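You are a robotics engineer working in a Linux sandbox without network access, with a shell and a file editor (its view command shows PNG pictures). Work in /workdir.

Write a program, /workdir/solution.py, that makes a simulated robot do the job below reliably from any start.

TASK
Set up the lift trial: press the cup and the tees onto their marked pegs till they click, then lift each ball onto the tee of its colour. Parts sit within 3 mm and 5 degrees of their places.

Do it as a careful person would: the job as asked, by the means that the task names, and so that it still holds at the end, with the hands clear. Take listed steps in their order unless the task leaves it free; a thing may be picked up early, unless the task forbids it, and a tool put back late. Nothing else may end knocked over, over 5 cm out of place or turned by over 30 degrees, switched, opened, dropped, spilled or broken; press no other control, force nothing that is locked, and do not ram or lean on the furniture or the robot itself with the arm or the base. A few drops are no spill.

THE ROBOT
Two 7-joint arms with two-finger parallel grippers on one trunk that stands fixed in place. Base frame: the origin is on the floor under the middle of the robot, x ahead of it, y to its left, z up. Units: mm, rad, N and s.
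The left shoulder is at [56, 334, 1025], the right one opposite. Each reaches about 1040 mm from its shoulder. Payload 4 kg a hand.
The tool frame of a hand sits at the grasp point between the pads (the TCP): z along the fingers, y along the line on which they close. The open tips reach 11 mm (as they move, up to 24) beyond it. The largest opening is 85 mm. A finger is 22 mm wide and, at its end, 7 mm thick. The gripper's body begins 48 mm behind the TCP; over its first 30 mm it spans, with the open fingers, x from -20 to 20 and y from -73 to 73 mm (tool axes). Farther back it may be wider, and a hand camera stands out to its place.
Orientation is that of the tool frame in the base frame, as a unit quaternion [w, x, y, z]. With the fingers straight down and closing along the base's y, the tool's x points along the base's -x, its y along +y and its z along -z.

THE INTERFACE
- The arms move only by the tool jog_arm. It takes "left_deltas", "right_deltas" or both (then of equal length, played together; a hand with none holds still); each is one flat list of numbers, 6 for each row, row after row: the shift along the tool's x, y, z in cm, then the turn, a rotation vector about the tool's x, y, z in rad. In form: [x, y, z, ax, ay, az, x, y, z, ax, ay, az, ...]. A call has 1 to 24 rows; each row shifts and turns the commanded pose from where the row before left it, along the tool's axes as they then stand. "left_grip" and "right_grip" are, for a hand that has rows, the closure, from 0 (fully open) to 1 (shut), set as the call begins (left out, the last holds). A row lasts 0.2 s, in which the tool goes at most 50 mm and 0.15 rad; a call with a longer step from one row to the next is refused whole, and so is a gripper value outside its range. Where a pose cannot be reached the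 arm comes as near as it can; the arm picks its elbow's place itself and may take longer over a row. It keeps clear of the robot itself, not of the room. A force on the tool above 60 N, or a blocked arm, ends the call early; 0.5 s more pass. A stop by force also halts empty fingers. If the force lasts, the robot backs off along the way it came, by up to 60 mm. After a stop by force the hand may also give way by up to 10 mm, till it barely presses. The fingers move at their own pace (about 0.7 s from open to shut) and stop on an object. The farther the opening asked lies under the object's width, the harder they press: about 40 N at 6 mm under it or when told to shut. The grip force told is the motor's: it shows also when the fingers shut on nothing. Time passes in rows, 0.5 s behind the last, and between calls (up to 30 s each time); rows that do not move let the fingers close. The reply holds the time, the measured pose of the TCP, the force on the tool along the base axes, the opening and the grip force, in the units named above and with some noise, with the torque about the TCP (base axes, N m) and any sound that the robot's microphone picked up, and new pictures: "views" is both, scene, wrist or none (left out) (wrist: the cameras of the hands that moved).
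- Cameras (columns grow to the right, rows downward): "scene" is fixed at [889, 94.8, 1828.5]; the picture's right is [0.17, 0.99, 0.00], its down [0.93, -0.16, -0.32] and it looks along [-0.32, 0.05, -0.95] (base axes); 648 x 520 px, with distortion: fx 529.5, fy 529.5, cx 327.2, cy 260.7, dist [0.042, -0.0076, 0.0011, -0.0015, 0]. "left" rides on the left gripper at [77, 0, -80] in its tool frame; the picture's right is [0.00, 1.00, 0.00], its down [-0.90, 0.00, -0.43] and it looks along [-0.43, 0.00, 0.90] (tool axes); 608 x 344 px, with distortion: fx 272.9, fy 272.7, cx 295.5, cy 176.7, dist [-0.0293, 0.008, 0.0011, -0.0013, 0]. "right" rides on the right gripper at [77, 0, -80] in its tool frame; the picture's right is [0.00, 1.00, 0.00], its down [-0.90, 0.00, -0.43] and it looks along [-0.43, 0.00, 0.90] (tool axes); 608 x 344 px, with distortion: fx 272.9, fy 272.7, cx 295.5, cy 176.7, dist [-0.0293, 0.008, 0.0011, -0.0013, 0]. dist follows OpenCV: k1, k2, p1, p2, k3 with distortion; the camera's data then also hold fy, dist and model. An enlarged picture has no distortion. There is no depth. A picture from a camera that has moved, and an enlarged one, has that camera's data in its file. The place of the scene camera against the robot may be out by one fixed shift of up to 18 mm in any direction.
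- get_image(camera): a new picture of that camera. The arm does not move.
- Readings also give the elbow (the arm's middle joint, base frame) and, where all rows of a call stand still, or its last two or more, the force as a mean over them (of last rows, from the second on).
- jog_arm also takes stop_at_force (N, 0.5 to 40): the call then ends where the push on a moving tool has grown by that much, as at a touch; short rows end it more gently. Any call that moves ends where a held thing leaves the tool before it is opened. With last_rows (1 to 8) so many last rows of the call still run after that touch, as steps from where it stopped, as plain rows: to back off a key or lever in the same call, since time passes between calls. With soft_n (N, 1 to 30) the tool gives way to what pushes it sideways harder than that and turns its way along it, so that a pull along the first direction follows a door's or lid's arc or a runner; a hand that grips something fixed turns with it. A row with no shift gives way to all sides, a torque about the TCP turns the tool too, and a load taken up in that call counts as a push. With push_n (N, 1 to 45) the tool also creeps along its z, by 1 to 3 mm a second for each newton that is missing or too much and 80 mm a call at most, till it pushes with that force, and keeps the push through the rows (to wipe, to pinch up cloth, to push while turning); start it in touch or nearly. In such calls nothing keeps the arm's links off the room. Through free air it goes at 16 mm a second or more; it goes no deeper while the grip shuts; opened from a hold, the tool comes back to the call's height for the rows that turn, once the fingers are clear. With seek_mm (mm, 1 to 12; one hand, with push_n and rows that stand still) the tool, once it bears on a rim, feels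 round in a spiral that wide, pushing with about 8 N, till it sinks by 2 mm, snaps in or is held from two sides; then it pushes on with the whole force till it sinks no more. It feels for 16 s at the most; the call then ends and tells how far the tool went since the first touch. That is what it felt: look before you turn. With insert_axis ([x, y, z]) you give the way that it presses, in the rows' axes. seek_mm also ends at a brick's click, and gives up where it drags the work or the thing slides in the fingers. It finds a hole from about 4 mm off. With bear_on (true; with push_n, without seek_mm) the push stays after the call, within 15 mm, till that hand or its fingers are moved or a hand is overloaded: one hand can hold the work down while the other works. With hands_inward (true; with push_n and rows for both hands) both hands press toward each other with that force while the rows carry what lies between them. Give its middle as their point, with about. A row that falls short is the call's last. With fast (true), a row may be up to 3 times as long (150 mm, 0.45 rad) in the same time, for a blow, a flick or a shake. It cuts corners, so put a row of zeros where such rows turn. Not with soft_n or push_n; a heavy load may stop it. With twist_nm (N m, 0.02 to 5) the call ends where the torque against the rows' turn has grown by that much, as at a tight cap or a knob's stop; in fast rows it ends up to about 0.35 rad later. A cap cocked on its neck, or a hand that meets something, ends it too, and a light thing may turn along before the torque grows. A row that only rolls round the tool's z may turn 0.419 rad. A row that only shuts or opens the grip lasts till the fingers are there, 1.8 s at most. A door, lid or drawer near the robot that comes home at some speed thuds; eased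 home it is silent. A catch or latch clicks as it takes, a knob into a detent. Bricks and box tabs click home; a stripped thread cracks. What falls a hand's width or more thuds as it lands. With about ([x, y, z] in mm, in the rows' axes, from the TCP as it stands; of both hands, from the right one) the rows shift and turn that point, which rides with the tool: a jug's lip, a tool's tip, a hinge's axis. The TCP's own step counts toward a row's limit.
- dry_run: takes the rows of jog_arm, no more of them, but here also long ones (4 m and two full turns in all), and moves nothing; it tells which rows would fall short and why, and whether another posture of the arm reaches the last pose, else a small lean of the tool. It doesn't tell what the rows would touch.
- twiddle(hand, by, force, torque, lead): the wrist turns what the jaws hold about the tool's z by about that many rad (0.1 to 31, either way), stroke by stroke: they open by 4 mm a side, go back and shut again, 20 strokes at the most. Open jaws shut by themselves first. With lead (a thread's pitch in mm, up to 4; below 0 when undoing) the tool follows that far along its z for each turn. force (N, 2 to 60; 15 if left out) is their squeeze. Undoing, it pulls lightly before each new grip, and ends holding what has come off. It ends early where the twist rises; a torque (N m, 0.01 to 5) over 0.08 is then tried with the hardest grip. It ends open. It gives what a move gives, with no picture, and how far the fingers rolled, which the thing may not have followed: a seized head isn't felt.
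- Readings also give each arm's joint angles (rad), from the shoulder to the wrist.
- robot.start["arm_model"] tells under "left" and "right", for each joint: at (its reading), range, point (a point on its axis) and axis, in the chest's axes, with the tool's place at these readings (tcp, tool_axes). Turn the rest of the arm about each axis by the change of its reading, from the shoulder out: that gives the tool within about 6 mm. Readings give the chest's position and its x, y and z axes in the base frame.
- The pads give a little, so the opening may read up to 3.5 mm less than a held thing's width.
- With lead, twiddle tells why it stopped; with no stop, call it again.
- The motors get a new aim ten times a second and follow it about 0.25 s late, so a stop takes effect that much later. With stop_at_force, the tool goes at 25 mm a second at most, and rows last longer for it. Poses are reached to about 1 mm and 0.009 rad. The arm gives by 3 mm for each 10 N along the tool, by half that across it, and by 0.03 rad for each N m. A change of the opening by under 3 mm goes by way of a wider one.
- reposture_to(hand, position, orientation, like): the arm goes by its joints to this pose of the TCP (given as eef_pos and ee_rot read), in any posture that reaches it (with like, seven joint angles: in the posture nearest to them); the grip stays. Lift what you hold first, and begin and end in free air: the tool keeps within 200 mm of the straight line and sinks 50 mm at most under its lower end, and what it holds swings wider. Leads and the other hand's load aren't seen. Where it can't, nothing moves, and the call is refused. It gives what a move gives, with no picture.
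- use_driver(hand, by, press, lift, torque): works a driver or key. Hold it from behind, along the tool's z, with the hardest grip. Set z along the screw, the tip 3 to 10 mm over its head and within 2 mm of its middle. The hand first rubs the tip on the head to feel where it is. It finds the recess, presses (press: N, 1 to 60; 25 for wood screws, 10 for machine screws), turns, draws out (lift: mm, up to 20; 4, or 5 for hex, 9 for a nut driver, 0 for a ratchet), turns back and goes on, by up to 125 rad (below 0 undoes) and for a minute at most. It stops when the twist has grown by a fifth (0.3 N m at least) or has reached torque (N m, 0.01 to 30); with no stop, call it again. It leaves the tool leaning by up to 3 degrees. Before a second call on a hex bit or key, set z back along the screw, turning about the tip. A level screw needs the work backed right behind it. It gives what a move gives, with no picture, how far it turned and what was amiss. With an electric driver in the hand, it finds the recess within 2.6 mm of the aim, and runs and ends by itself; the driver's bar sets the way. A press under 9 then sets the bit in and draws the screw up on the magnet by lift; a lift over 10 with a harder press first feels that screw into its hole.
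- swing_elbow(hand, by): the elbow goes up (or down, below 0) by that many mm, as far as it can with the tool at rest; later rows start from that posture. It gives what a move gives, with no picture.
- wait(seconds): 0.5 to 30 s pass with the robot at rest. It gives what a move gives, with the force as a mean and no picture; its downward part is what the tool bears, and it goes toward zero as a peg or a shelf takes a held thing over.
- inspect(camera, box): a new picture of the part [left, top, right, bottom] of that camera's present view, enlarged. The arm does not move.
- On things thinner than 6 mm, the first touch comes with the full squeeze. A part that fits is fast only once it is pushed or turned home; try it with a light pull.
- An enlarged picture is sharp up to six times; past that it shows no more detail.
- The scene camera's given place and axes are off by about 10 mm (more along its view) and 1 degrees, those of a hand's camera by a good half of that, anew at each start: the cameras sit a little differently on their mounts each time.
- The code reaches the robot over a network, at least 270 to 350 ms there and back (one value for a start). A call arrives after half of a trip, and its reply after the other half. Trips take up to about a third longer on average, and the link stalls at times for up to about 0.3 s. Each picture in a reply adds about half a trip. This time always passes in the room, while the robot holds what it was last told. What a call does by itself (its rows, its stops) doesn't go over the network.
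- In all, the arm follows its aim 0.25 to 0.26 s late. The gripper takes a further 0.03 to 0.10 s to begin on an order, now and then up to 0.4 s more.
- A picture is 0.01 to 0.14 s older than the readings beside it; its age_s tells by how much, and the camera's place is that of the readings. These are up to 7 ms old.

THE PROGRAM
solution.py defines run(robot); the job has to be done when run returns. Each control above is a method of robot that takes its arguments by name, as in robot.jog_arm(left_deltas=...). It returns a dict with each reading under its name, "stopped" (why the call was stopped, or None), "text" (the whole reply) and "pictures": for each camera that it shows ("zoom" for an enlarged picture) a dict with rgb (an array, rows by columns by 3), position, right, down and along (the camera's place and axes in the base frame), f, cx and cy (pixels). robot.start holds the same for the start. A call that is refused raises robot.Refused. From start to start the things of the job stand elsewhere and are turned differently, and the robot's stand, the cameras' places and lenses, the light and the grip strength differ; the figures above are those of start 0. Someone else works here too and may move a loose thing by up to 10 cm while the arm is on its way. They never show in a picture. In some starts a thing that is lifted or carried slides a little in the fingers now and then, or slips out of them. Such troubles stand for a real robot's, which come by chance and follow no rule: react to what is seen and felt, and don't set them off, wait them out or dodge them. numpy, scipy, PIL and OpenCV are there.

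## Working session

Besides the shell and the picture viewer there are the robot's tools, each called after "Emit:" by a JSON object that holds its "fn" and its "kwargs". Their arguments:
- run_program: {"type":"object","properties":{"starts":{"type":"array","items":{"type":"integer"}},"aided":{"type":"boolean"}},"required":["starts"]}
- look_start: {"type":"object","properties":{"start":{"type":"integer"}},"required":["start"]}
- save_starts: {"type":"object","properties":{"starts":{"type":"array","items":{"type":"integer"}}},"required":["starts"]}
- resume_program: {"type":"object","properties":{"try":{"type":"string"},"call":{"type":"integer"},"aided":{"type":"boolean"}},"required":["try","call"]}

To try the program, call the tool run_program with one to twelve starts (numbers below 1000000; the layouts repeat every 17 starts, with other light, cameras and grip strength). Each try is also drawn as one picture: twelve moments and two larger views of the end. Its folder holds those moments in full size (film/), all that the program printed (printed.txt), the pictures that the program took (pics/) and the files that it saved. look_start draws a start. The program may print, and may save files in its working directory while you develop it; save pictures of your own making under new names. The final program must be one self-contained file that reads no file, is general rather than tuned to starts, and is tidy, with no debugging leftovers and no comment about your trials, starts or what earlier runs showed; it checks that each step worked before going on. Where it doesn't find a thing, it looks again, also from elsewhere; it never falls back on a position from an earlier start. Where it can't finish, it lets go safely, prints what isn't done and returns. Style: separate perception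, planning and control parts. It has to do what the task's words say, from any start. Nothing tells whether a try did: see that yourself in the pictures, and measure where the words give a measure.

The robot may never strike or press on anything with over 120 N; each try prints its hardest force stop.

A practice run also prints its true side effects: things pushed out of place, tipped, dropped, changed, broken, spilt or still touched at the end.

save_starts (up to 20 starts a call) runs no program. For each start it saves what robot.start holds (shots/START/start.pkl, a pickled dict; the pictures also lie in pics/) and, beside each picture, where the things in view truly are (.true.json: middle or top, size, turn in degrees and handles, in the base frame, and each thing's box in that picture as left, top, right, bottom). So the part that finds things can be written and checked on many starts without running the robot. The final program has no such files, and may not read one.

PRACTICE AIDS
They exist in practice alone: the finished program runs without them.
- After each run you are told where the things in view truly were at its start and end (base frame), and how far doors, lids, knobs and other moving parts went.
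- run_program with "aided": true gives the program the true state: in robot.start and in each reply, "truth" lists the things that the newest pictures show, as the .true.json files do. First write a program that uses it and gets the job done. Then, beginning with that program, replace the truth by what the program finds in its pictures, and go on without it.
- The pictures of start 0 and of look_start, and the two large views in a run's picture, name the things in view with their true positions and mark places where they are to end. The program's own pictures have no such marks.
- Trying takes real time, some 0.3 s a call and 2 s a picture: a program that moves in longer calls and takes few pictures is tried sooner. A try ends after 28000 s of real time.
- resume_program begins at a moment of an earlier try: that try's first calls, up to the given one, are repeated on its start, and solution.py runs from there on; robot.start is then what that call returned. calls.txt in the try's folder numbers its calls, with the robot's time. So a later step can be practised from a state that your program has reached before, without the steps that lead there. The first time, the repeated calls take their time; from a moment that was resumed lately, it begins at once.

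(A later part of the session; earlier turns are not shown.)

```bash
cd /workdir && ls && ls dev runs && wc -l src/main.py && sed -n 1,420p src/main.py
```

```text
dev
pics
runs
shots
solution.py
src
start0
tools_list.py
v
dev:
ba0.py
base.py
build.sh
colstat.py
dims.py
draw.py
ed.py
hand.py
mont.py
off0.py
probe.py
py
rp.py
showlog.py
st.py
survey.py
trace.py

runs:
002_start3
003_start0
004_start0
005_start0
006_start0
007_start1
007_start2
007_start3
007_start4
007_start5
007_start6
007_start7
007_start8
009_start0
010_start0
1363 src/main.py
"""Sets up the lift trial: clicks the cup and the tees onto their pegs, then puts each ball on its tee.

Lengths are in mm and in the robot's base frame unless said otherwise. A pose of a hand is
[x, y, z, heading, tilt]: the fingers close along a level line and lean by the tilt toward the
heading (both in degrees), and the hand's camera is on the heading's side.
"""
import copy
import itertools
import math

import cv2
import numpy as np
from numpy.linalg import norm
from scipy import ndimage
from scipy.spatial.transform import Rotation

# ======================================================================================
# The kit
# ======================================================================================

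UP = np.array([0.0, 0.0, 1.0])
TEE_HEIGHTS = {"red": 35, "yellow": 60, "green": 85, "blue": 110, "purple": 135}
PEG_PLACES = {"red": 0, "yellow": 58, "green": 116, "blue": 174, "purple": 232, "black": 300}
PEG_HEIGHT = 11.7
DISC_RADIUS = 19.2
FOOT_HEIGHT = 12
SEAT_DEPTH = 3.3  # how far a ball sinks into a tee's ring


def unit(vector):
    return vector / norm(vector)


def circle(axis, count=48):
    """Points on the unit circle round an axis."""
    side = unit(np.cross(axis, UP if abs(axis[2]) < 0.9 else (1.0, 0.0, 0.0)))
    angles = np.linspace(0, 2 * math.pi, count, endpoint=False)[:, None]
    return np.cos(angles) * side + np.sin(angles) * np.cross(axis, side)


def level_direction(heading):
    return np.array([math.cos(math.radians(heading)), math.sin(math.radians(heading)), 0.0])


def heading_of(vector):
    return math.degrees(math.atan2(vector[1], vector[0]))


class Body:
    """A rigid thing with an origin and an axis. The origin is None while its place is not known."""

    def __init__(self, name, colour):
        self.name, self.colour = name, colour
        self.origin, self.axis = None, UP
        self.placed = False  # whether it sits where the job wants it
        self.hint = None  # where to look first when it is lost

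    def at(self, origin, axis=UP):
        twin = copy.copy(self)
        twin.origin, twin.axis = origin, axis
        return twin

    def moved(self, turn, shift):
        return self.at(turn @ self.origin + shift, turn @ self.axis)

    def take_place_of(self, twin):
        self.origin, self.axis = twin.origin, twin.axis

    def lose(self):
        self.hint, self.origin, self.placed = self.middle, None, False

    @property
    def upright(self):
        return self.axis[2] > 0.97


class Stack(Body):
    """Cylinders (radius, from, to) along the axis; the origin is the middle of the underside."""

    def __init__(self, name, colour, cylinders, grip_depth=0.0):
        super().__init__(name, colour)
        self.cylinders = cylinders
        self.height = cylinders[-1][2]
        self.width = 2 * cylinders[-1][0]
        self.radius = max(radius for radius, _, _ in cylinders)
        self.grip_depth = grip_depth

    @property
    def middle(self):
        return self.origin + self.axis * self.height / 2

    @property
    def foot(self):
        """The point of its support that it rests on."""
        return self.origin if self.upright else np.array([*self.middle[:2], self.surface()[:, 2].min()])

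    @property
    def grip_point(self):
        return self.origin + self.axis * (self.height - self.grip_depth)

    @property
    def fingertip_floor(self):
        """The height that the fingertips have to stay above."""
        return self.origin[2] + FOOT_HEIGHT if self.upright else self.grip_point[2] - self.width / 2

    def solids(self, _eye):
        ring = circle(self.axis)
        return [np.vstack([self.origin + radius * ring + self.axis * end for end in ends])
                for radius, *ends in self.cylinders]

    def surface(self):
        ring = circle(self.axis, 20)
        return np.vstack([self.origin + radius * ring + self.axis * level
                          for radius, low, high in self.cylinders
                          for level in np.linspace(low, high, 2 + int((high - low) / 10))])

    def distance(self, points):
        along = (points - self.origin) @ self.axis
        off = norm(points - self.origin - along[:, None] * self.axis, axis=1)
        return np.min([np.hypot(np.maximum(off - radius, 0), along - np.clip(along, low, high))
                       for radius, low, high in self.cylinders], axis=0)


class Ball(Body):
    """A ball; the origin is its middle."""

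    radius = 20.0
    width = height = 2 * radius

    @property
    def middle(self):
        return self.origin

    grip_point = middle

    @property
    def foot(self):
        return self.origin - self.radius * UP

    @property
    def fingertip_floor(self):
        return self.foot[2]

    def solids(self, eye):
        sight = self.origin - eye
        share = min(self.radius ** 2 / (sight @ sight), 1.0)
        return [self.origin - share * sight + self.radius * math.sqrt(1 - share) * circle(unit(sight))]

    def surface(self):
        ring = circle(UP, 20)
        return np.vstack([self.origin + self.radius * (math.cos(angle) * ring + math.sin(angle) * UP)
                          for angle in np.linspace(-math.pi / 2, math.pi / 2, 11)])

    def distance(self, points):
        return norm(points - self.origin, axis=1) - self.radius


class Board(Body):
    """The trial board; the origin is the foot of the red peg and the axis runs along the pegs."""

    along, across, thickness = (-35, 335), (-44, 37), 11.3

    def point(self, along, across=0.0, up=0.0):
        return self.origin + along * self.axis + across * np.cross(UP, self.axis) + up * UP

    def peg(self, colour):
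        return self.point(PEG_PLACES[colour])

    @property
    def middle(self):
        return self.point(np.mean(self.along))

    def lies_under(self, point):
        along, across = np.array([self.axis, np.cross(UP, self.axis)]) @ (point - self.origin)
        return self.along[0] < along < self.along[1] and self.across[0] < across < self.across[1]

    def solids(self, _eye):
        corners = itertools.product(self.along, self.across, (-self.thickness, 0))
        return [np.array([self.point(*corner) for corner in corners])]

    def surface(self):
        along, across = np.meshgrid(np.linspace(*self.along, 47), np.linspace(*self.across, 9))
        pegs = [self.peg(colour) + PEG_HEIGHT * UP + 6 * circle(UP, 8) for colour in PEG_PLACES]
        return np.vstack([self.point(along.reshape(-1, 1), across.reshape(-1, 1)), *pegs])


def make_tee(colour):
    top = TEE_HEIGHTS[colour]
    cylinders = [(16, 0, FOOT_HEIGHT), (10, FOOT_HEIGHT, top - 7), (14, top - 7, top)]
    return Stack(f"{colour} tee", colour, cylinders, grip_depth=3.5)


def make_cup():
    return Stack("cup", "black", [(20, 0, FOOT_HEIGHT), (28, FOOT_HEIGHT, 66)], grip_depth=13)


# ======================================================================================
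# Perception: pictures, the outlines of the kit in them, and what is known of the table
# ======================================================================================

# Middle of the hue, half its range (degrees) and least saturation, with the table taken as white.
HUES = {"red": (358, 14, 0.38), "yellow": (55, 16.5, 0.42), "green": (125, 38, 0.22),
        "blue": (224, 19, 0.32), "purple": (275, 27, 0.25)}
BENCH = ((400, 1000), (-650, 650))  # x and y of the part of the room that the hands can serve
USUAL_TABLE_HEIGHT = 730.0  # where the search for the board begins; its height is then measured

# How far a fit is expected to shift (x, y, z) and turn (about x, y, z, in rad) what it fits.
SLIDING = (20, 20, 0, 0, 0, 0.1)
LEVEL = (30, 30, 30, 0, 0, 0.1)
STANDING = (20, 20, 0.3, 0, 0, 0)
LYING = (20, 20, 4, 0.1, 0.1, 0.4)
ROLLING = (20, 20, 10, 0, 0, 0)
IN_HAND = (4, 0.5, 2, 0.005, 0.05, 0.005)

GOOD_MATCH, FAIR_MATCH, NO_MATCH = 0.8, 0.55, 0.25  # shares of an outline that lie on edges
LEAST_OUTLINE = 14  # points of an outline that must be in view to judge it


class Camera:
    """What is learnt about one camera: the error of its mount and the colour of the table in it."""

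    def __init__(self, name):
        self.name = name
        self.on_hand = name != "scene"
        self.mount = np.zeros(6)  # shift and rotation vector, in the camera's axes
        self.slack = np.repeat((6, 0.01) if self.on_hand else (15, 0.02), 3)
        self.whites = []

    def nudge(self, change):
        self.mount = self.mount + change

    def learn_white(self, rgb):
        pixels = rgb[::4, ::4].reshape(-1, 3).astype(float)
        high, low = pixels.max(axis=1), pixels.min(axis=1)
        table = (low > 0.64 * high) & (high > 0.7 * np.percentile(high, 97))
        if table.mean() > 0.1 or not self.whites:
            self.whites.append(np.median(pixels[table] if table.any() else pixels, axis=0))
        return np.median(self.whites, axis=0)


def bounds(pixels, margin=0):
    return (pixels.min(axis=0) - margin).tolist() + (pixels.max(axis=0) + margin).tolist()


class Patch:
    """The picture of one convex solid: a convex polygon that knows its corners in space."""

    def __init__(self, view, points):
        pixels = view.project(points)
        order = cv2.convexHull(pixels.astype(np.float32), returnPoints=False)[:, 0]
        self.points, self.pixels = points[order], pixels[order]
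        sides = np.roll(self.pixels, -1, axis=0) - self.pixels
        self.lengths = np.maximum(norm(sides, axis=1), 1e-9)
        self.normals = sides[:, ::-1] * (1, -1) / self.lengths[:, None]
        self.offsets = (self.normals * self.pixels).sum(axis=1)
        self.box = bounds(pixels)
        self.range = norm(points.mean(axis=0) - view.eye)
        self.top = points[:, 2].max()

    def overlaps(self, box):
        return self.box[0] < box[2] and box[0] < self.box[2] and self.box[1] < box[3] and box[1] < self.box[3]

    def covers(self, pixels, margin):
        return (pixels @ self.normals.T - self.offsets).max(axis=1) < margin

    def rim(self):
        """Points in space that lie two pixels apart round the patch, and the normals there."""
        ends = np.cumsum(self.lengths)
        marks = np.linspace(0, ends[-1], int(np.clip(ends[-1] / 2, 8, 400)), endpoint=False)
        side = np.searchsorted(ends, marks, side="right")
        to_go = ((ends[side] - marks) / self.lengths[side])[:, None]
        points = to_go * self.points[side] + (1 - to_go) * np.roll(self.points, -1, axis=0)[side]
        return points, self.normals[side]


class View:
    """One picture, with its camera's geometry and the parts of the robot that may be in it."""

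    def __init__(self, picture, camera, robot_solids):
        self.camera, self.robot_solids = camera, robot_solids
        self.told_eye = np.array(picture["position"], float)
        told_axes = np.column_stack([picture["right"], picture["down"], picture["along"]])
        self.told_axes = Rotation.from_matrix(told_axes).as_matrix()
        self.focal = np.array([picture["f"], picture.get("fy", picture["f"])], float)
        self.centre = np.array([picture["cx"], picture["cy"]], float)
        self.distortion = np.array(picture.get("dist", np.zeros(5)), float)
        self.size = np.array(picture["rgb"].shape[1::-1])
        balanced = (picture["rgb"] / camera.learn_white(picture["rgb"])).astype(np.float32)
        hsv = cv2.cvtColor(cv2.GaussianBlur(balanced, (0, 0), 0.6), cv2.COLOR_RGB2HSV)
        self.hue, self.saturation, self.value = cv2.split(hsv)
        self.layers, self.known_patches = {}, {}

    # Geometry

    @property
    def eye(self):
        return self.told_eye + self.told_axes @ self.camera.mount[:3]

    @property
    def axes(self):
        return self.told_axes @ cv2.Rodrigues(self.camera.mount[3:])[0]

    def depth(self, points):
        return (points - self.eye) @ self.axes[:, 2]

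    def project(self, points):
        local = (points - self.eye) @ self.axes
        flat = local[:, :2] / np.maximum(local[:, 2:], 1.0)
        k1, k2, p1, p2, k3 = self.distortion
        x, y = np.clip(flat, -1.5, 1.5).T
        r2 = x * x + y * y
        skew = np.column_stack([2 * p1 * x * y + p2 * (r2 + 2 * x * x), 2 * p2 * x * y + p1 * (r2 + 2 * y * y)])
        return (flat * (1 + r2 * (k1 + r2 * (k2 + r2 * k3)))[:, None] + skew) * self.focal + self.centre

    def cast(self, pixels, height):
        """Where the rays through these pixels meet the level plane at that height."""
        flat = ((pixels - self.centre) / self.focal).reshape(-1, 1, 2)
        flat = cv2.undistortPoints(flat, np.eye(3), self.distortion)[:, 0]
        rays = np.column_stack([flat, np.ones(len(flat))]) @ self.axes.T
        return self.eye + rays * (height - self.eye[2]) / np.minimum(rays[:, 2:], -0.05)

    def shows(self, pixels, border=3):
        return ((pixels > border) & (pixels < self.size - 1 - border)).all(axis=1)

    def patches(self, body=None):
        """The patches of a body, or of the robot if none is given."""
        key = (self.camera.mount.tobytes(), body and (body.name, body.origin.tobytes(), body.axis.tobytes()))
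        if key not in self.known_patches:
            solids = body.solids(self.eye) if body else self.robot_solids
            self.known_patches[key] = [Patch(self, solid) for solid in solids if self.depth(solid).min() > 5]
        return self.known_patches[key]

    # Colour

    def layer(self, colour):
        """Where the picture has this colour (0 or 1), and how strong the colour is there."""
        if colour not in self.layers:
            if colour == "black":
                dark = self.value < np.clip(0.72 * cv2.dilate(self.value, np.ones((11, 11))), 0.45, 0.7)
                member = dark & ((self.saturation < 0.35) | (self.value < 0.15))
                tone = -np.minimum(self.value, 1.0)
            else:
                middle, spread, least = HUES[colour]
                near = abs((self.hue - middle + 180) % 360 - 180) < spread
                member = near & (self.saturation > least) & (self.value > 0.1)
                tone = near * self.saturation * self.value
            self.layers[colour] = member.astype(np.uint8), tone
        return self.layers[colour]

    def blobs(self, colour, least_width, height, others):
        """The pixels of each blot of a colour on the bench that the known bodies do not explain."""
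        mask = self.layer(colour)[0].copy()
        alike = [patch for other in others if other.colour == colour for patch in self.patches(other)]
        for patch in alike + (self.patches() if colour == "black" else []):
            cv2.fillConvexPoly(mask, np.clip(patch.pixels, -5000, 5000).round().astype(np.int32), 0)
        span = max(3, round(0.4 * least_width * self.focal[0] / max(self.eye[2] - height, 100)))
        mask = cv2.morphologyEx(mask, cv2.MORPH_OPEN, cv2.getStructuringElement(cv2.MORPH_ELLIPSE, (span, span)))
        count, labels, stats, centres = cv2.connectedComponentsWithStats(mask)
        return [np.argwhere(labels == label)[:, ::-1].astype(float) for label in range(1, count)
                if stats[label, cv2.CC_STAT_AREA] > 2 * span ** 2
                and on_bench(self.cast(centres[label], height)[0])]

    def coloured(self, body):
        """Whether the picture has the body's colour, for those points of its surface that fall in it."""
        pixels = self.project(body.surface()[::3])
        columns, rows = pixels[self.shows(pixels)].round().astype(int).T
        return self.layer(body.colour)[0][rows, columns]

    def is_bare(self, points):
        pixels = self.project(points)
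        columns, rows = pixels.round().astype(int).T
        return self.shows(pixels).all() and ((self.value[rows, columns] > 0.55)
                                             & (self.saturation[rows, columns] < 0.25)).all()

    # Outlines

    def outline(self, body):
        """Points in space that make up the body's outline, with the outward normals in the picture."""
        patches = self.patches(body)
        points, normals = [np.empty((0, 3))], [np.empty((0, 2))]
        for patch in (patch for patch in patches if patch.overlaps((0, 0, *self.size))):
            rim, outward = patch.rim()
            pixels = self.project(rim)
            keep = self.shows(pixels)
            for other in patches:
                if other is not patch:
                    keep &= ~other.covers(pixels, 0.5)
            points.append(rim[keep])
            normals.append(outward[keep])
        return np.vstack(points), np.vstack(normals)

    def hides(self, body, points, pixels, others):
        """Which of the body's points are behind something, or in front of something of its own colour."""
        hidden = ~self.shows(pixels)
        box, ranges = bounds(pixels, 3), norm(points - self.eye, axis=1)
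        for patch in self.patches():
            if patch.overlaps(box):
                hidden |= patch.covers(pixels, 3)
        for other in others:
            for patch in self.patches(other):
                if patch.overlaps(box):
                    in_front = (patch.range < ranges) & (patch.top > points[:, 2] + 1)
                    hidden |= patch.covers(pixels, 2) & (in_front | (other.colour == body.colour))
        return hidden

    def edges(self, body, others, reach):
        """The outline's points that are in view, their normals, and how many pixels farther out the
        picture has an edge of the body's colour (NaN where there is none within reach, in mm)."""
        points, normals = self.outline(body)
        if len(points):
            seen = ~self.hides(body, points, self.project(points), others)
            points, normals = points[seen], normals[seen]
        if not len(points):
            return points, normals, np.empty(0)
        pixels = self.project(points)
        span = max(3.0, reach * self.scale(points).mean())
        steps = np.arange(-span - 2.5, span + 2.75, 0.5)
        probes = (pixels[:, None] + normals[:, None] * steps[:, None]).T[::-1]
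        member, tone = (ndimage.map_coordinates(image, probes, np.float32, order=1, mode="nearest").T
                        for image in self.layer(body.colour))
```

```bash
cd /workdir && sed -n 420,860p src/main.py
```

```text
                        for image in self.layer(body.colour))
        slope = -ndimage.gaussian_filter1d(tone, 1.5, order=1)
        fall = slope[:, 5:-5] * (member[:, :-10] > 0.5) * (member[:, 10:] < 0.5)
        offsets = steps[5 + np.argmax(fall / (1 + (steps[5:-5] / span) ** 2), axis=1)]
        for _ in range(3):
            weights = np.maximum(slope, 1e-9) * np.exp(-0.5 * ((steps - offsets[:, None]) / 1.5) ** 2)
            offsets = weights @ steps / weights.sum(axis=1)
        false = self.hides(body, points, pixels + normals * offsets[:, None], others)
        return points, normals, np.where((fall.max(axis=1) > 0) & ~false, offsets, np.nan)

    def scale(self, points):
        """Pixels to a millimetre at these points."""
        return self.focal[0] / self.depth(points)

    def pulls(self, points, normals):
        """How many pixels the points go along their normals for each millimetre along the base's axes."""
        local = (points - self.eye) @ self.axes
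        nearing = (normals * local[:, :2]).sum(axis=1) / local[:, 2]
        return self.scale(points)[:, None] * np.column_stack([normals, -nearing]) @ self.axes.T


def on_bench(point):
    return all(low < value < high for value, (low, high) in zip(point, BENCH))


class Group:
    """Bodies that a fit moves as one, about a pivot and within a slack along some axes, with any riders."""

    def __init__(self, bodies, slack, pivot, axes=np.eye(3), riders=()):
        self.bodies, self.slack, self.pivot, self.axes, self.riders = bodies, slack, pivot, axes, riders

    def nudge(self, change):
        turn, pivot = cv2.Rodrigues(self.axes @ change[3:])[0], self.pivot + self.axes @ change[:3]
        for body in (*self.bodies, *self.riders):
            body.take_place_of(body.moved(turn, pivot - turn @ self.pivot))
        self.pivot = pivot


def wrench(levers, pulls, axes):
    return np.hstack([pulls @ axes, np.cross(levers, pulls) @ axes])


def robust_step(slopes, misses, total, width):
    """The least-squares step that makes up the misses, heeds little those far beyond the width, and keeps
    the total of all steps small."""
    step, weights = np.zeros_like(total), np.ones_like(misses)
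    for _ in range(6):
        weighted = slopes.T * weights
        step = np.linalg.solve(weighted @ slopes + np.eye(len(total)), weighted @ misses - total)
        weights = 1 / (1 + ((misses - slopes @ step) / width) ** 2)
    return step


class World:
    """What is known about the board and the things of the job, and how pictures bring it up to date."""

    def __init__(self):
        self.board = Board("board", "black")
        self.discs = [Stack(f"{colour} disc", colour, [(DISC_RADIUS, 0, 0)]) for colour in TEE_HEIGHTS]
        self.tees = {colour: make_tee(colour) for colour in TEE_HEIGHTS}
        self.parts = [make_cup(), *self.tees.values()]
        self.balls = [Ball(f"{colour} ball", colour) for colour in TEE_HEIGHTS]
        self.things = self.balls + self.parts
        self.table = USUAL_TABLE_HEIGHT
        self.overview = None  # a scene picture with the arms out of the way

    # What is where

    def goal(self, thing):
        """Where the thing's foot belongs."""
        rise = TEE_HEIGHTS[thing.colour] - SEAT_DEPTH if isinstance(thing, Ball) else 0
        return self.board.peg(thing.colour) + rise * UP

    def at_goal(self, thing):
        return thing.at(self.goal(thing) + (thing.radius * UP if isinstance(thing, Ball) else 0))

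    def is_at_goal(self, thing, within=4):
        return thing.upright and norm(thing.foot - self.goal(thing)) < within

    def floor(self, point):
        return self.board.origin[2] if self.board.lies_under(point) else self.table

    def others(self, body):
        return [other for other in (self.board, *self.discs, *self.things)
                if other.origin is not None and other.name != body.name]

    def marks(self):
        """The coloured bodies that move with the board."""
        return self.discs + [thing for thing in self.things if thing.placed and thing.colour != "black"]

    def put_board(self, origin, axis):
        self.board.origin, self.board.axis = origin, axis
        self.table = origin[2] - self.board.thickness
        for disc in self.discs:
            disc.origin = self.board.peg(disc.colour)
        for thing in self.things:
            if thing.placed:
                thing.take_place_of(self.at_goal(thing))

    def free_spots(self, near, radius):
        """Bare places on the table, the nearest first."""
        steps = np.arange(-270, 271, 30)
        spots = [np.array([near[0] + dx, near[1] + dy, self.table]) for dx in steps for dy in steps]
        pattern = np.vstack([share * radius * circle(UP, 12) for share in (0.3, 0.65, 1)])
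        spots = [spot for spot in spots if on_bench(spot) and self.overview.is_bare(spot + pattern)]
        return sorted(spots, key=lambda spot: norm(spot - near))

    # Fitting outlines to edges

    def match(self, bodies, views, lenience=1.0):
        """The share of the bodies' visible outline that lies on edges; None if too little is in view."""
        shares = []
        for body, view in itertools.product(bodies, views):
            points, _, offsets = view.edges(body, self.others(body), 3 * lenience)
            tolerance = lenience * (1 + 0.7 * view.scale(points))
            shares.extend(np.nan_to_num(np.exp(-0.5 * (offsets / tolerance) ** 2)))
        return np.mean(shares) if len(shares) >= LEAST_OUTLINE else None

    def fit(self, groups, views, cameras=(), reaches=(10, 7, 4, 2)):
        """Moves the groups, and corrects the mounts of the cameras given, till the outlines lie on the edges."""
        movers = [*groups, *cameras]
        slack = np.concatenate([mover.slack for mover in movers])
        total = np.concatenate([np.zeros(6 * len(groups)), *(camera.mount / camera.slack for camera in cameras)])
        for reach in reaches:
            slopes, misses = [], []
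            for group, view in itertools.product(groups, views):
                for body in group.bodies:
                    points, normals, offsets = view.edges(body, self.others(body), reach)
                    hit = np.isfinite(offsets)
                    pulls = view.pulls(points[hit], normals[hit])
                    slope = np.zeros((hit.sum(), len(movers), 6))
                    slope[:, movers.index(group)] = wrench(points[hit] - group.pivot, pulls, group.axes)
                    if view.camera in cameras:
                        slope[:, movers.index(view.camera)] = -wrench(points[hit] - view.eye, pulls, view.axes)
                    slopes.append(slope.reshape(-1, len(slack)) * slack)
                    misses.append(offsets[hit])
            step = robust_step(np.vstack(slopes), np.concatenate(misses), total, 0.4 * reach)
            total += step
            for mover, change in zip(movers, (step * slack).reshape(-1, 6)):
                mover.nudge(change)

    def loose_group(self, thing):
        """A loose thing with the freedom that it has on what is under it."""
        slack = ROLLING if isinstance(thing, Ball) else STANDING if thing.upright else LYING
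        return Group([thing], slack, thing.middle)

    def settled(self, thing, views):
        """A copy of a loose thing, fitted to the pictures."""
        standing = thing.upright and not isinstance(thing, Ball)
        twin = thing.at(np.array([*thing.origin[:2], self.floor(thing.origin)])) if standing else copy.copy(thing)
        self.fit([self.loose_group(twin)], views)
        return twin

    # The board

    def spot_board(self, view):
        """A rough place of the board from a row of coloured blots at the pegs' spacing, or None."""
        spots = []
        for colour in TEE_HEIGHTS:
            height = self.table + self.board.thickness + self.tees[colour].placed * TEE_HEIGHTS[colour] / 2
            spots += [(PEG_PLACES[colour], view.cast(blob.mean(axis=0), height)[0, :2])
                      for blob in view.blobs(colour, 20, height, [])]
        best, best_votes = None, 3.0
        for (place_a, spot_a), (place_b, spot_b) in itertools.combinations(spots, 2):
            if place_a != place_b and abs(norm(spot_b - spot_a) / (place_b - place_a) - 1) < 0.15:
                axis = unit(spot_b - spot_a)
                origin = (spot_a + spot_b - (place_a + place_b) * axis) / 2
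                votes = sum(1 / (1 + (norm(origin + place * axis - spot) / 10) ** 4) for place, spot in spots)
                if votes > best_votes:
                    origin = np.append(origin, self.table + self.board.thickness)
                    best, best_votes = self.board.at(origin, np.append(axis, 0)), votes
        return best

    def fit_board(self, views, slack=SLIDING, cameras=(), groups=()):
        self.fit([Group(self.marks(), slack, self.board.middle, riders=[self.board]), *groups], views, cameras)
        self.put_board(self.board.origin, self.board.axis)

    def find_board(self, views):
        """Finds the board anew; tells whether that worked, and leaves the old place if not."""
        before = self.board.origin, self.board.axis
        for board in filter(None, map(self.spot_board, views)):
            self.put_board(board.origin, board.axis)
            self.fit_board(views)
            if (self.match(self.marks(), views, 2) or 0) > FAIR_MATCH:
                return True
        if before[0] is not None:
            self.put_board(*before)
        return False

    def calibrate(self, hand_views, scene_view):
        """Finds the board and the things, and corrects all cameras' mounts by them; tells whether that worked."""
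        if not self.find_board(hand_views):
            return False
        views, self.overview = [*hand_views, scene_view], scene_view
        cameras = list(dict.fromkeys(view.camera for view in views))
        self.fit_board(hand_views, LEVEL, cameras[:-1])
        board = self.spot_board(scene_view)
        if board:
            scene_view.camera.mount[:3] += scene_view.told_axes.T @ (self.board.middle - board.middle)
        self.fit_board(views, LEVEL, cameras)
        if (self.match(self.discs, hand_views) or 0) < FAIR_MATCH:
            return False
        self.update(views)
        groups = [self.loose_group(thing) for thing in self.things if thing.origin is not None]
        self.fit_board(views, LEVEL, cameras, groups)
        return True

    # The loose things

    def guesses(self, thing, views, lying):
        """Rough places of a thing: one for each blot of its colour, or several if it may be lying."""
        rise = thing.radius if lying else thing.height / 2
        for view in views:
            for blob in view.blobs(thing.colour, 0.7 * thing.width, self.table + rise, self.others(thing)):
                floor = self.floor(view.cast(blob.mean(axis=0), self.table + rise)[0])
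                spots = view.cast(blob[::len(blob) // 300 + 1], floor + rise)
                middle = spots.mean(axis=0)
                if isinstance(thing, Ball):
                    yield thing.at(view.cast(blob.mean(axis=0), floor + rise + 7)[0])
                elif not lying:
                    yield thing.at(middle - rise * UP)
                else:
                    long_way = heading_of(np.linalg.svd(spots - middle, full_matrices=False)[2][0])
                    for turn in range(0, 360, 45 if thing.height < 3 * thing.radius else 180):
                        axis = level_direction(long_way + turn)
                        yield thing.at(middle - axis * thing.height / 2, axis)

    def best_place(self, thing, views):
        """The best match for a thing in the pictures: its share, and a copy of the thing at that place."""
        best = (0, None)
        for lying in (False,) if isinstance(thing, Ball) else (False, True):
            guesses = []
            for guess in [*([] if lying else [self.at_goal(thing)]), *self.guesses(thing, views, lying)]:
                repeated = any(norm(guess.middle - other.middle) < 5 and guess.axis @ other.axis > 0.99
                               for other in guesses)
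                shares = [hits.mean() for hits in (view.coloured(guess) for view in views) if len(hits)]
                if not repeated and shares and np.percentile(shares, 70) > 0.35:
                    guesses.append(guess)
            guesses.sort(key=lambda guess: -(self.match([guess], views, 4) or 0))
            if thing.origin is not None and thing.upright != lying:
                guesses.insert(0, thing)
            for guess in guesses[:8 if lying else 4]:
                twin = self.settled(guess, views)
                best = max(best, (self.match([twin], views) or 0, twin), key=lambda pair: pair[0])
            if best[0] > GOOD_MATCH:
                break
        return best

    def search(self, thing, views, to_beat=0.0):
        """Looks for a thing all over the pictures; tells whether it was found. What only the scene camera
        shows, far from the thing's last place, is kept as a hint."""
        share, twin = self.best_place(thing, views)
        if share < max(FAIR_MATCH, to_beat):
            return False
        close_up = self.match([twin], [view for view in views if view.camera.on_hand])
        if close_up is None and (thing.origin is None or norm(twin.middle - thing.middle) > 130):
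            thing.hint = twin.middle
            return False
        thing.take_place_of(twin)
        thing.placed = (thing.placed or isinstance(thing, Ball)) and self.is_at_goal(thing)
        return True

    def update(self, views, held=None):
        """Checks all that is known against new pictures, and finds again what has moved."""
        share = self.match(self.marks(), views, 2)
        if share is not None and share < FAIR_MATCH and not self.find_board(views) and share < NO_MATCH:
            self.board.hint = self.board.middle
            return
        for thing in self.things:
            if thing is held:
                continue
            if thing.origin is None:
                self.search(thing, views)
                continue
            share = self.match([thing], views)
            if share is None or share > FAIR_MATCH or self.search(thing, views, share + 0.1):
                continue
            clicked = thing.placed and not isinstance(thing, Ball)
            if not clicked and (self.match([thing], views, 2) or 0) < NO_MATCH:
                thing.lose()

    def refine(self, thing, views):
        """Measures a loose thing closely; tells whether it is there."""
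        twin = self.settled(thing, views)
        seen = (self.match([twin], views) or 0) > FAIR_MATCH
        if seen:
            thing.take_place_of(twin)
        return seen

    def refine_held(self, thing, view, tool_axes):
        """Measures how a thing sits in the fingers; tells whether it could be made out."""
        twin = copy.copy(thing)
        slack = IN_HAND[:3] + (0, 0, 0) if isinstance(thing, Ball) else IN_HAND
        self.fit([Group([twin], slack, twin.grip_point, tool_axes)], [view], reaches=(10, 7, 4, 3, 2))
        seen = (self.match([twin], [view]) or 0) > FAIR_MATCH
        if seen:
            thing.take_place_of(twin)
        return seen


# ======================================================================================
# Planning: poses and routes that are in reach and keep clear of things
# ======================================================================================

WRIST_SETBACK = 309  # from the wrist's joint to the grasp point
ARM_SPAN = (350, 715)  # from the shoulder to the wrist's joint
CAMERA_PLACE = np.array([77.0, 0.0, -80.0])
CAMERA_SIGHT = np.array([-0.43, 0.0, 0.90])
WORK_TILT = 30
UPRIGHT_TILTS = (10, 72)  # the tilts at which a hand may stand a thing up
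TRAVEL_HEIGHT = 228  # over the table: the fingers pass over a ball on the tallest tee
HOVER = 50  # over a grasp: the fingers are above the thing
SPARE_OPENING = 13
LEAST_CLEARANCE, AMPLE_CLEARANCE = 1.5, 10


def make_pose(position, heading, tilt):
    return np.array([*position, heading, tilt], float)


def raised(pose, rise):
    return pose + (0, 0, rise, 0, 0)


def tool_axes(pose):
    ahead, tilt = level_direction(pose[3]), math.radians(pose[4])
    return np.column_stack([math.cos(tilt) * ahead + math.sin(tilt) * UP, (ahead[1], -ahead[0], 0),
                            math.sin(tilt) * ahead - math.cos(tilt) * UP])


def finger_reach(opening):
    """How far the fingertips stand beyond the grasp point."""
    return np.interp(opening, (28, 40, 56, 70, 85), (24, 22.5, 20, 16, 11))


def hand_boxes(opening):
    """Boxes round the half of a hand that has y > 0, in tool axes: lower and upper bounds of x, y and z."""
    pad, tip = opening / 2, finger_reach(opening)
    return np.array([(-11, 11, pad, pad + 7, tip - 6, tip),
                     (-11, 11, pad, pad + 14, tip - 37, tip - 6),
                     (-19, 19, pad, pad + 20, tip - 50, tip - 36),
                     (-14, 14, pad, pad + 34, tip - 60, tip - 42),
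                     (-15, 15, pad, pad / 2 + 55, tip - 80, tip - 55),
                     (-20, 20, 0, 71, tip - 104, tip - 72),
                     (-20, 20, 0, 42, -100, -48),
                     (-40, 40, 0, 40, -320, -100),
                     (-59, -35, 0, 22, -121, -81),
                     (35, 98, 0, 18, -125, -79),
                     (30, 82, 0, 52, -180, -135)], float).reshape(-1, 3, 2)


def hand_solids(pose_axes, position, opening):
    corners = [np.array(list(itertools.product(*box))) for box in hand_boxes(opening)]
    return [position + (box * (1, side, 1)) @ pose_axes.T for box in corners for side in (1, -1)]


def within_reach(shoulder, pose):
    """The pose, shifted on its level as far as the arm's length asks."""
    arm = pose[:3] - WRIST_SETBACK * tool_axes(pose)[:, 2] - shoulder
    length = np.clip(norm(arm), *ARM_SPAN)
    wanted = unit(arm[:2]) * math.sqrt(max(length ** 2 - arm[2] ** 2, 0))
    return pose + (*(wanted - arm[:2]), 0, 0, 0)


def in_reach(shoulder, *poses):
    return all(norm(within_reach(shoulder, pose) - pose) < 0.1 for pose in poses)


def between(start, end, step, turn=8.0):
    """Poses after the start up to the end, at most a step and a turn (degrees) apart."""
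    count = math.ceil(max(norm((end - start)[:3]) / step, norm((end - start)[3:]) / turn, 1))
    return [start + (end - start) * (index + 1) / count for index in range(count)]


def crossing(shoulder, start, end, step):
    return [within_reach(shoulder, pose) for pose in between(start, end, step)]


def high_route(shoulder, start, end, table):
    """Up, across above everything, and down."""
    ends = [within_reach(shoulder, raised(pose, max(table + TRAVEL_HEIGHT - pose[2], 0))) for pose in (start, end)]
    return [ends[0], *crossing(shoulder, *ends, 42), end]


def viewpoint(shoulder, target, turn, tilt, table):
    """A pose at travel height whose camera looks at the target, turned that far from the arm's line."""
    pose = make_pose(target, heading_of(target - shoulder) + turn, tilt)
    place, sight = tool_axes(pose) @ CAMERA_PLACE, tool_axes(pose) @ CAMERA_SIGHT
    pose[:3] += sight * (table + TRAVEL_HEIGHT + place[2] - target[2]) / sight[2] - place
    return within_reach(shoulder, pose)


def lean_along(axis, heading):
    """How many degrees an axis leans from upright toward a heading."""
    return math.degrees(math.atan2(axis @ level_direction(heading), axis[2]))


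def grasp_pose(thing, heading, tilt):
    """The pads on the thing's grip point, drawn back as far as the fingertips need."""
    pose = make_pose(thing.grip_point, heading, tilt)
    room = thing.grip_point[2] - thing.fingertip_floor - 2.5 - 11 * abs(math.sin(math.radians(tilt)))
    pose[:3] -= max(6, finger_reach(thing.width) - room / math.cos(math.radians(tilt))) * tool_axes(pose)[:, 2]
    return pose


def release_pose(hold, place, heading, lean=0):
    """The pose that puts the foot of a held thing (given in tool axes) on a place, with that lean."""
    tilt = math.degrees(math.atan2(hold.axis[0], -hold.axis[2])) - lean
    return make_pose(place - hold.moved(tool_axes(make_pose(place, heading, tilt)), 0).foot, heading, tilt)


class Planner:
    """Plans the handling of one thing by one arm, among all the other things."""

    def __init__(self, world, shoulder, thing):
        self.world, self.shoulder, self.thing = world, shoulder, thing
        self.obstacles = np.vstack([body.surface() for body in world.others(thing) if body not in world.discs])
        self.opening = thing.width + SPARE_OPENING

    def clearance(self, pose, hold=None):
        """The gap from the hand, and from its load if given, to the nearest thing; 0 if it meets the table."""
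        axes, boxes = tool_axes(pose), hand_boxes(self.opening)
        lowest = pose[2] + np.minimum(*(boxes * axes[2, :, None]).T).sum(axis=0).min()
        points = (self.obstacles - pose[:3]) @ axes
        folded = np.column_stack([points[:, 0], abs(points[:, 1]), points[:, 2]])
        folded = folded[folded[:, 1] < 100, None]
        gaps = norm(folded - np.clip(folded, boxes[..., 0], boxes[..., 1]), axis=2)
        gap = min(gaps.min(initial=AMPLE_CLEARANCE + 2), hold.distance(points).min() if hold else math.inf)
        return gap if lowest > self.world.table + LEAST_CLEARANCE else 0

    def merit(self, pose, hold=None):
        """How good a pose is for coming straight down to it and going straight up; None if it won't do."""
        if not in_reach(self.shoulder, pose, raised(pose, HOVER)):
            return None
        gap = min(self.clearance(raised(pose, rise), hold) for rise in (0, 20, 45, 75, 115))
        turn = abs(pose[3] - heading_of(pose[:3] - self.shoulder))
        return gap - 0.03 * turn if gap > LEAST_CLEARANCE and turn < 150 else None

    def headings(self, place, most_turn=100):
        return heading_of(place - self.shoulder) + np.arange(-most_turn, most_turn + 1, 10)
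```

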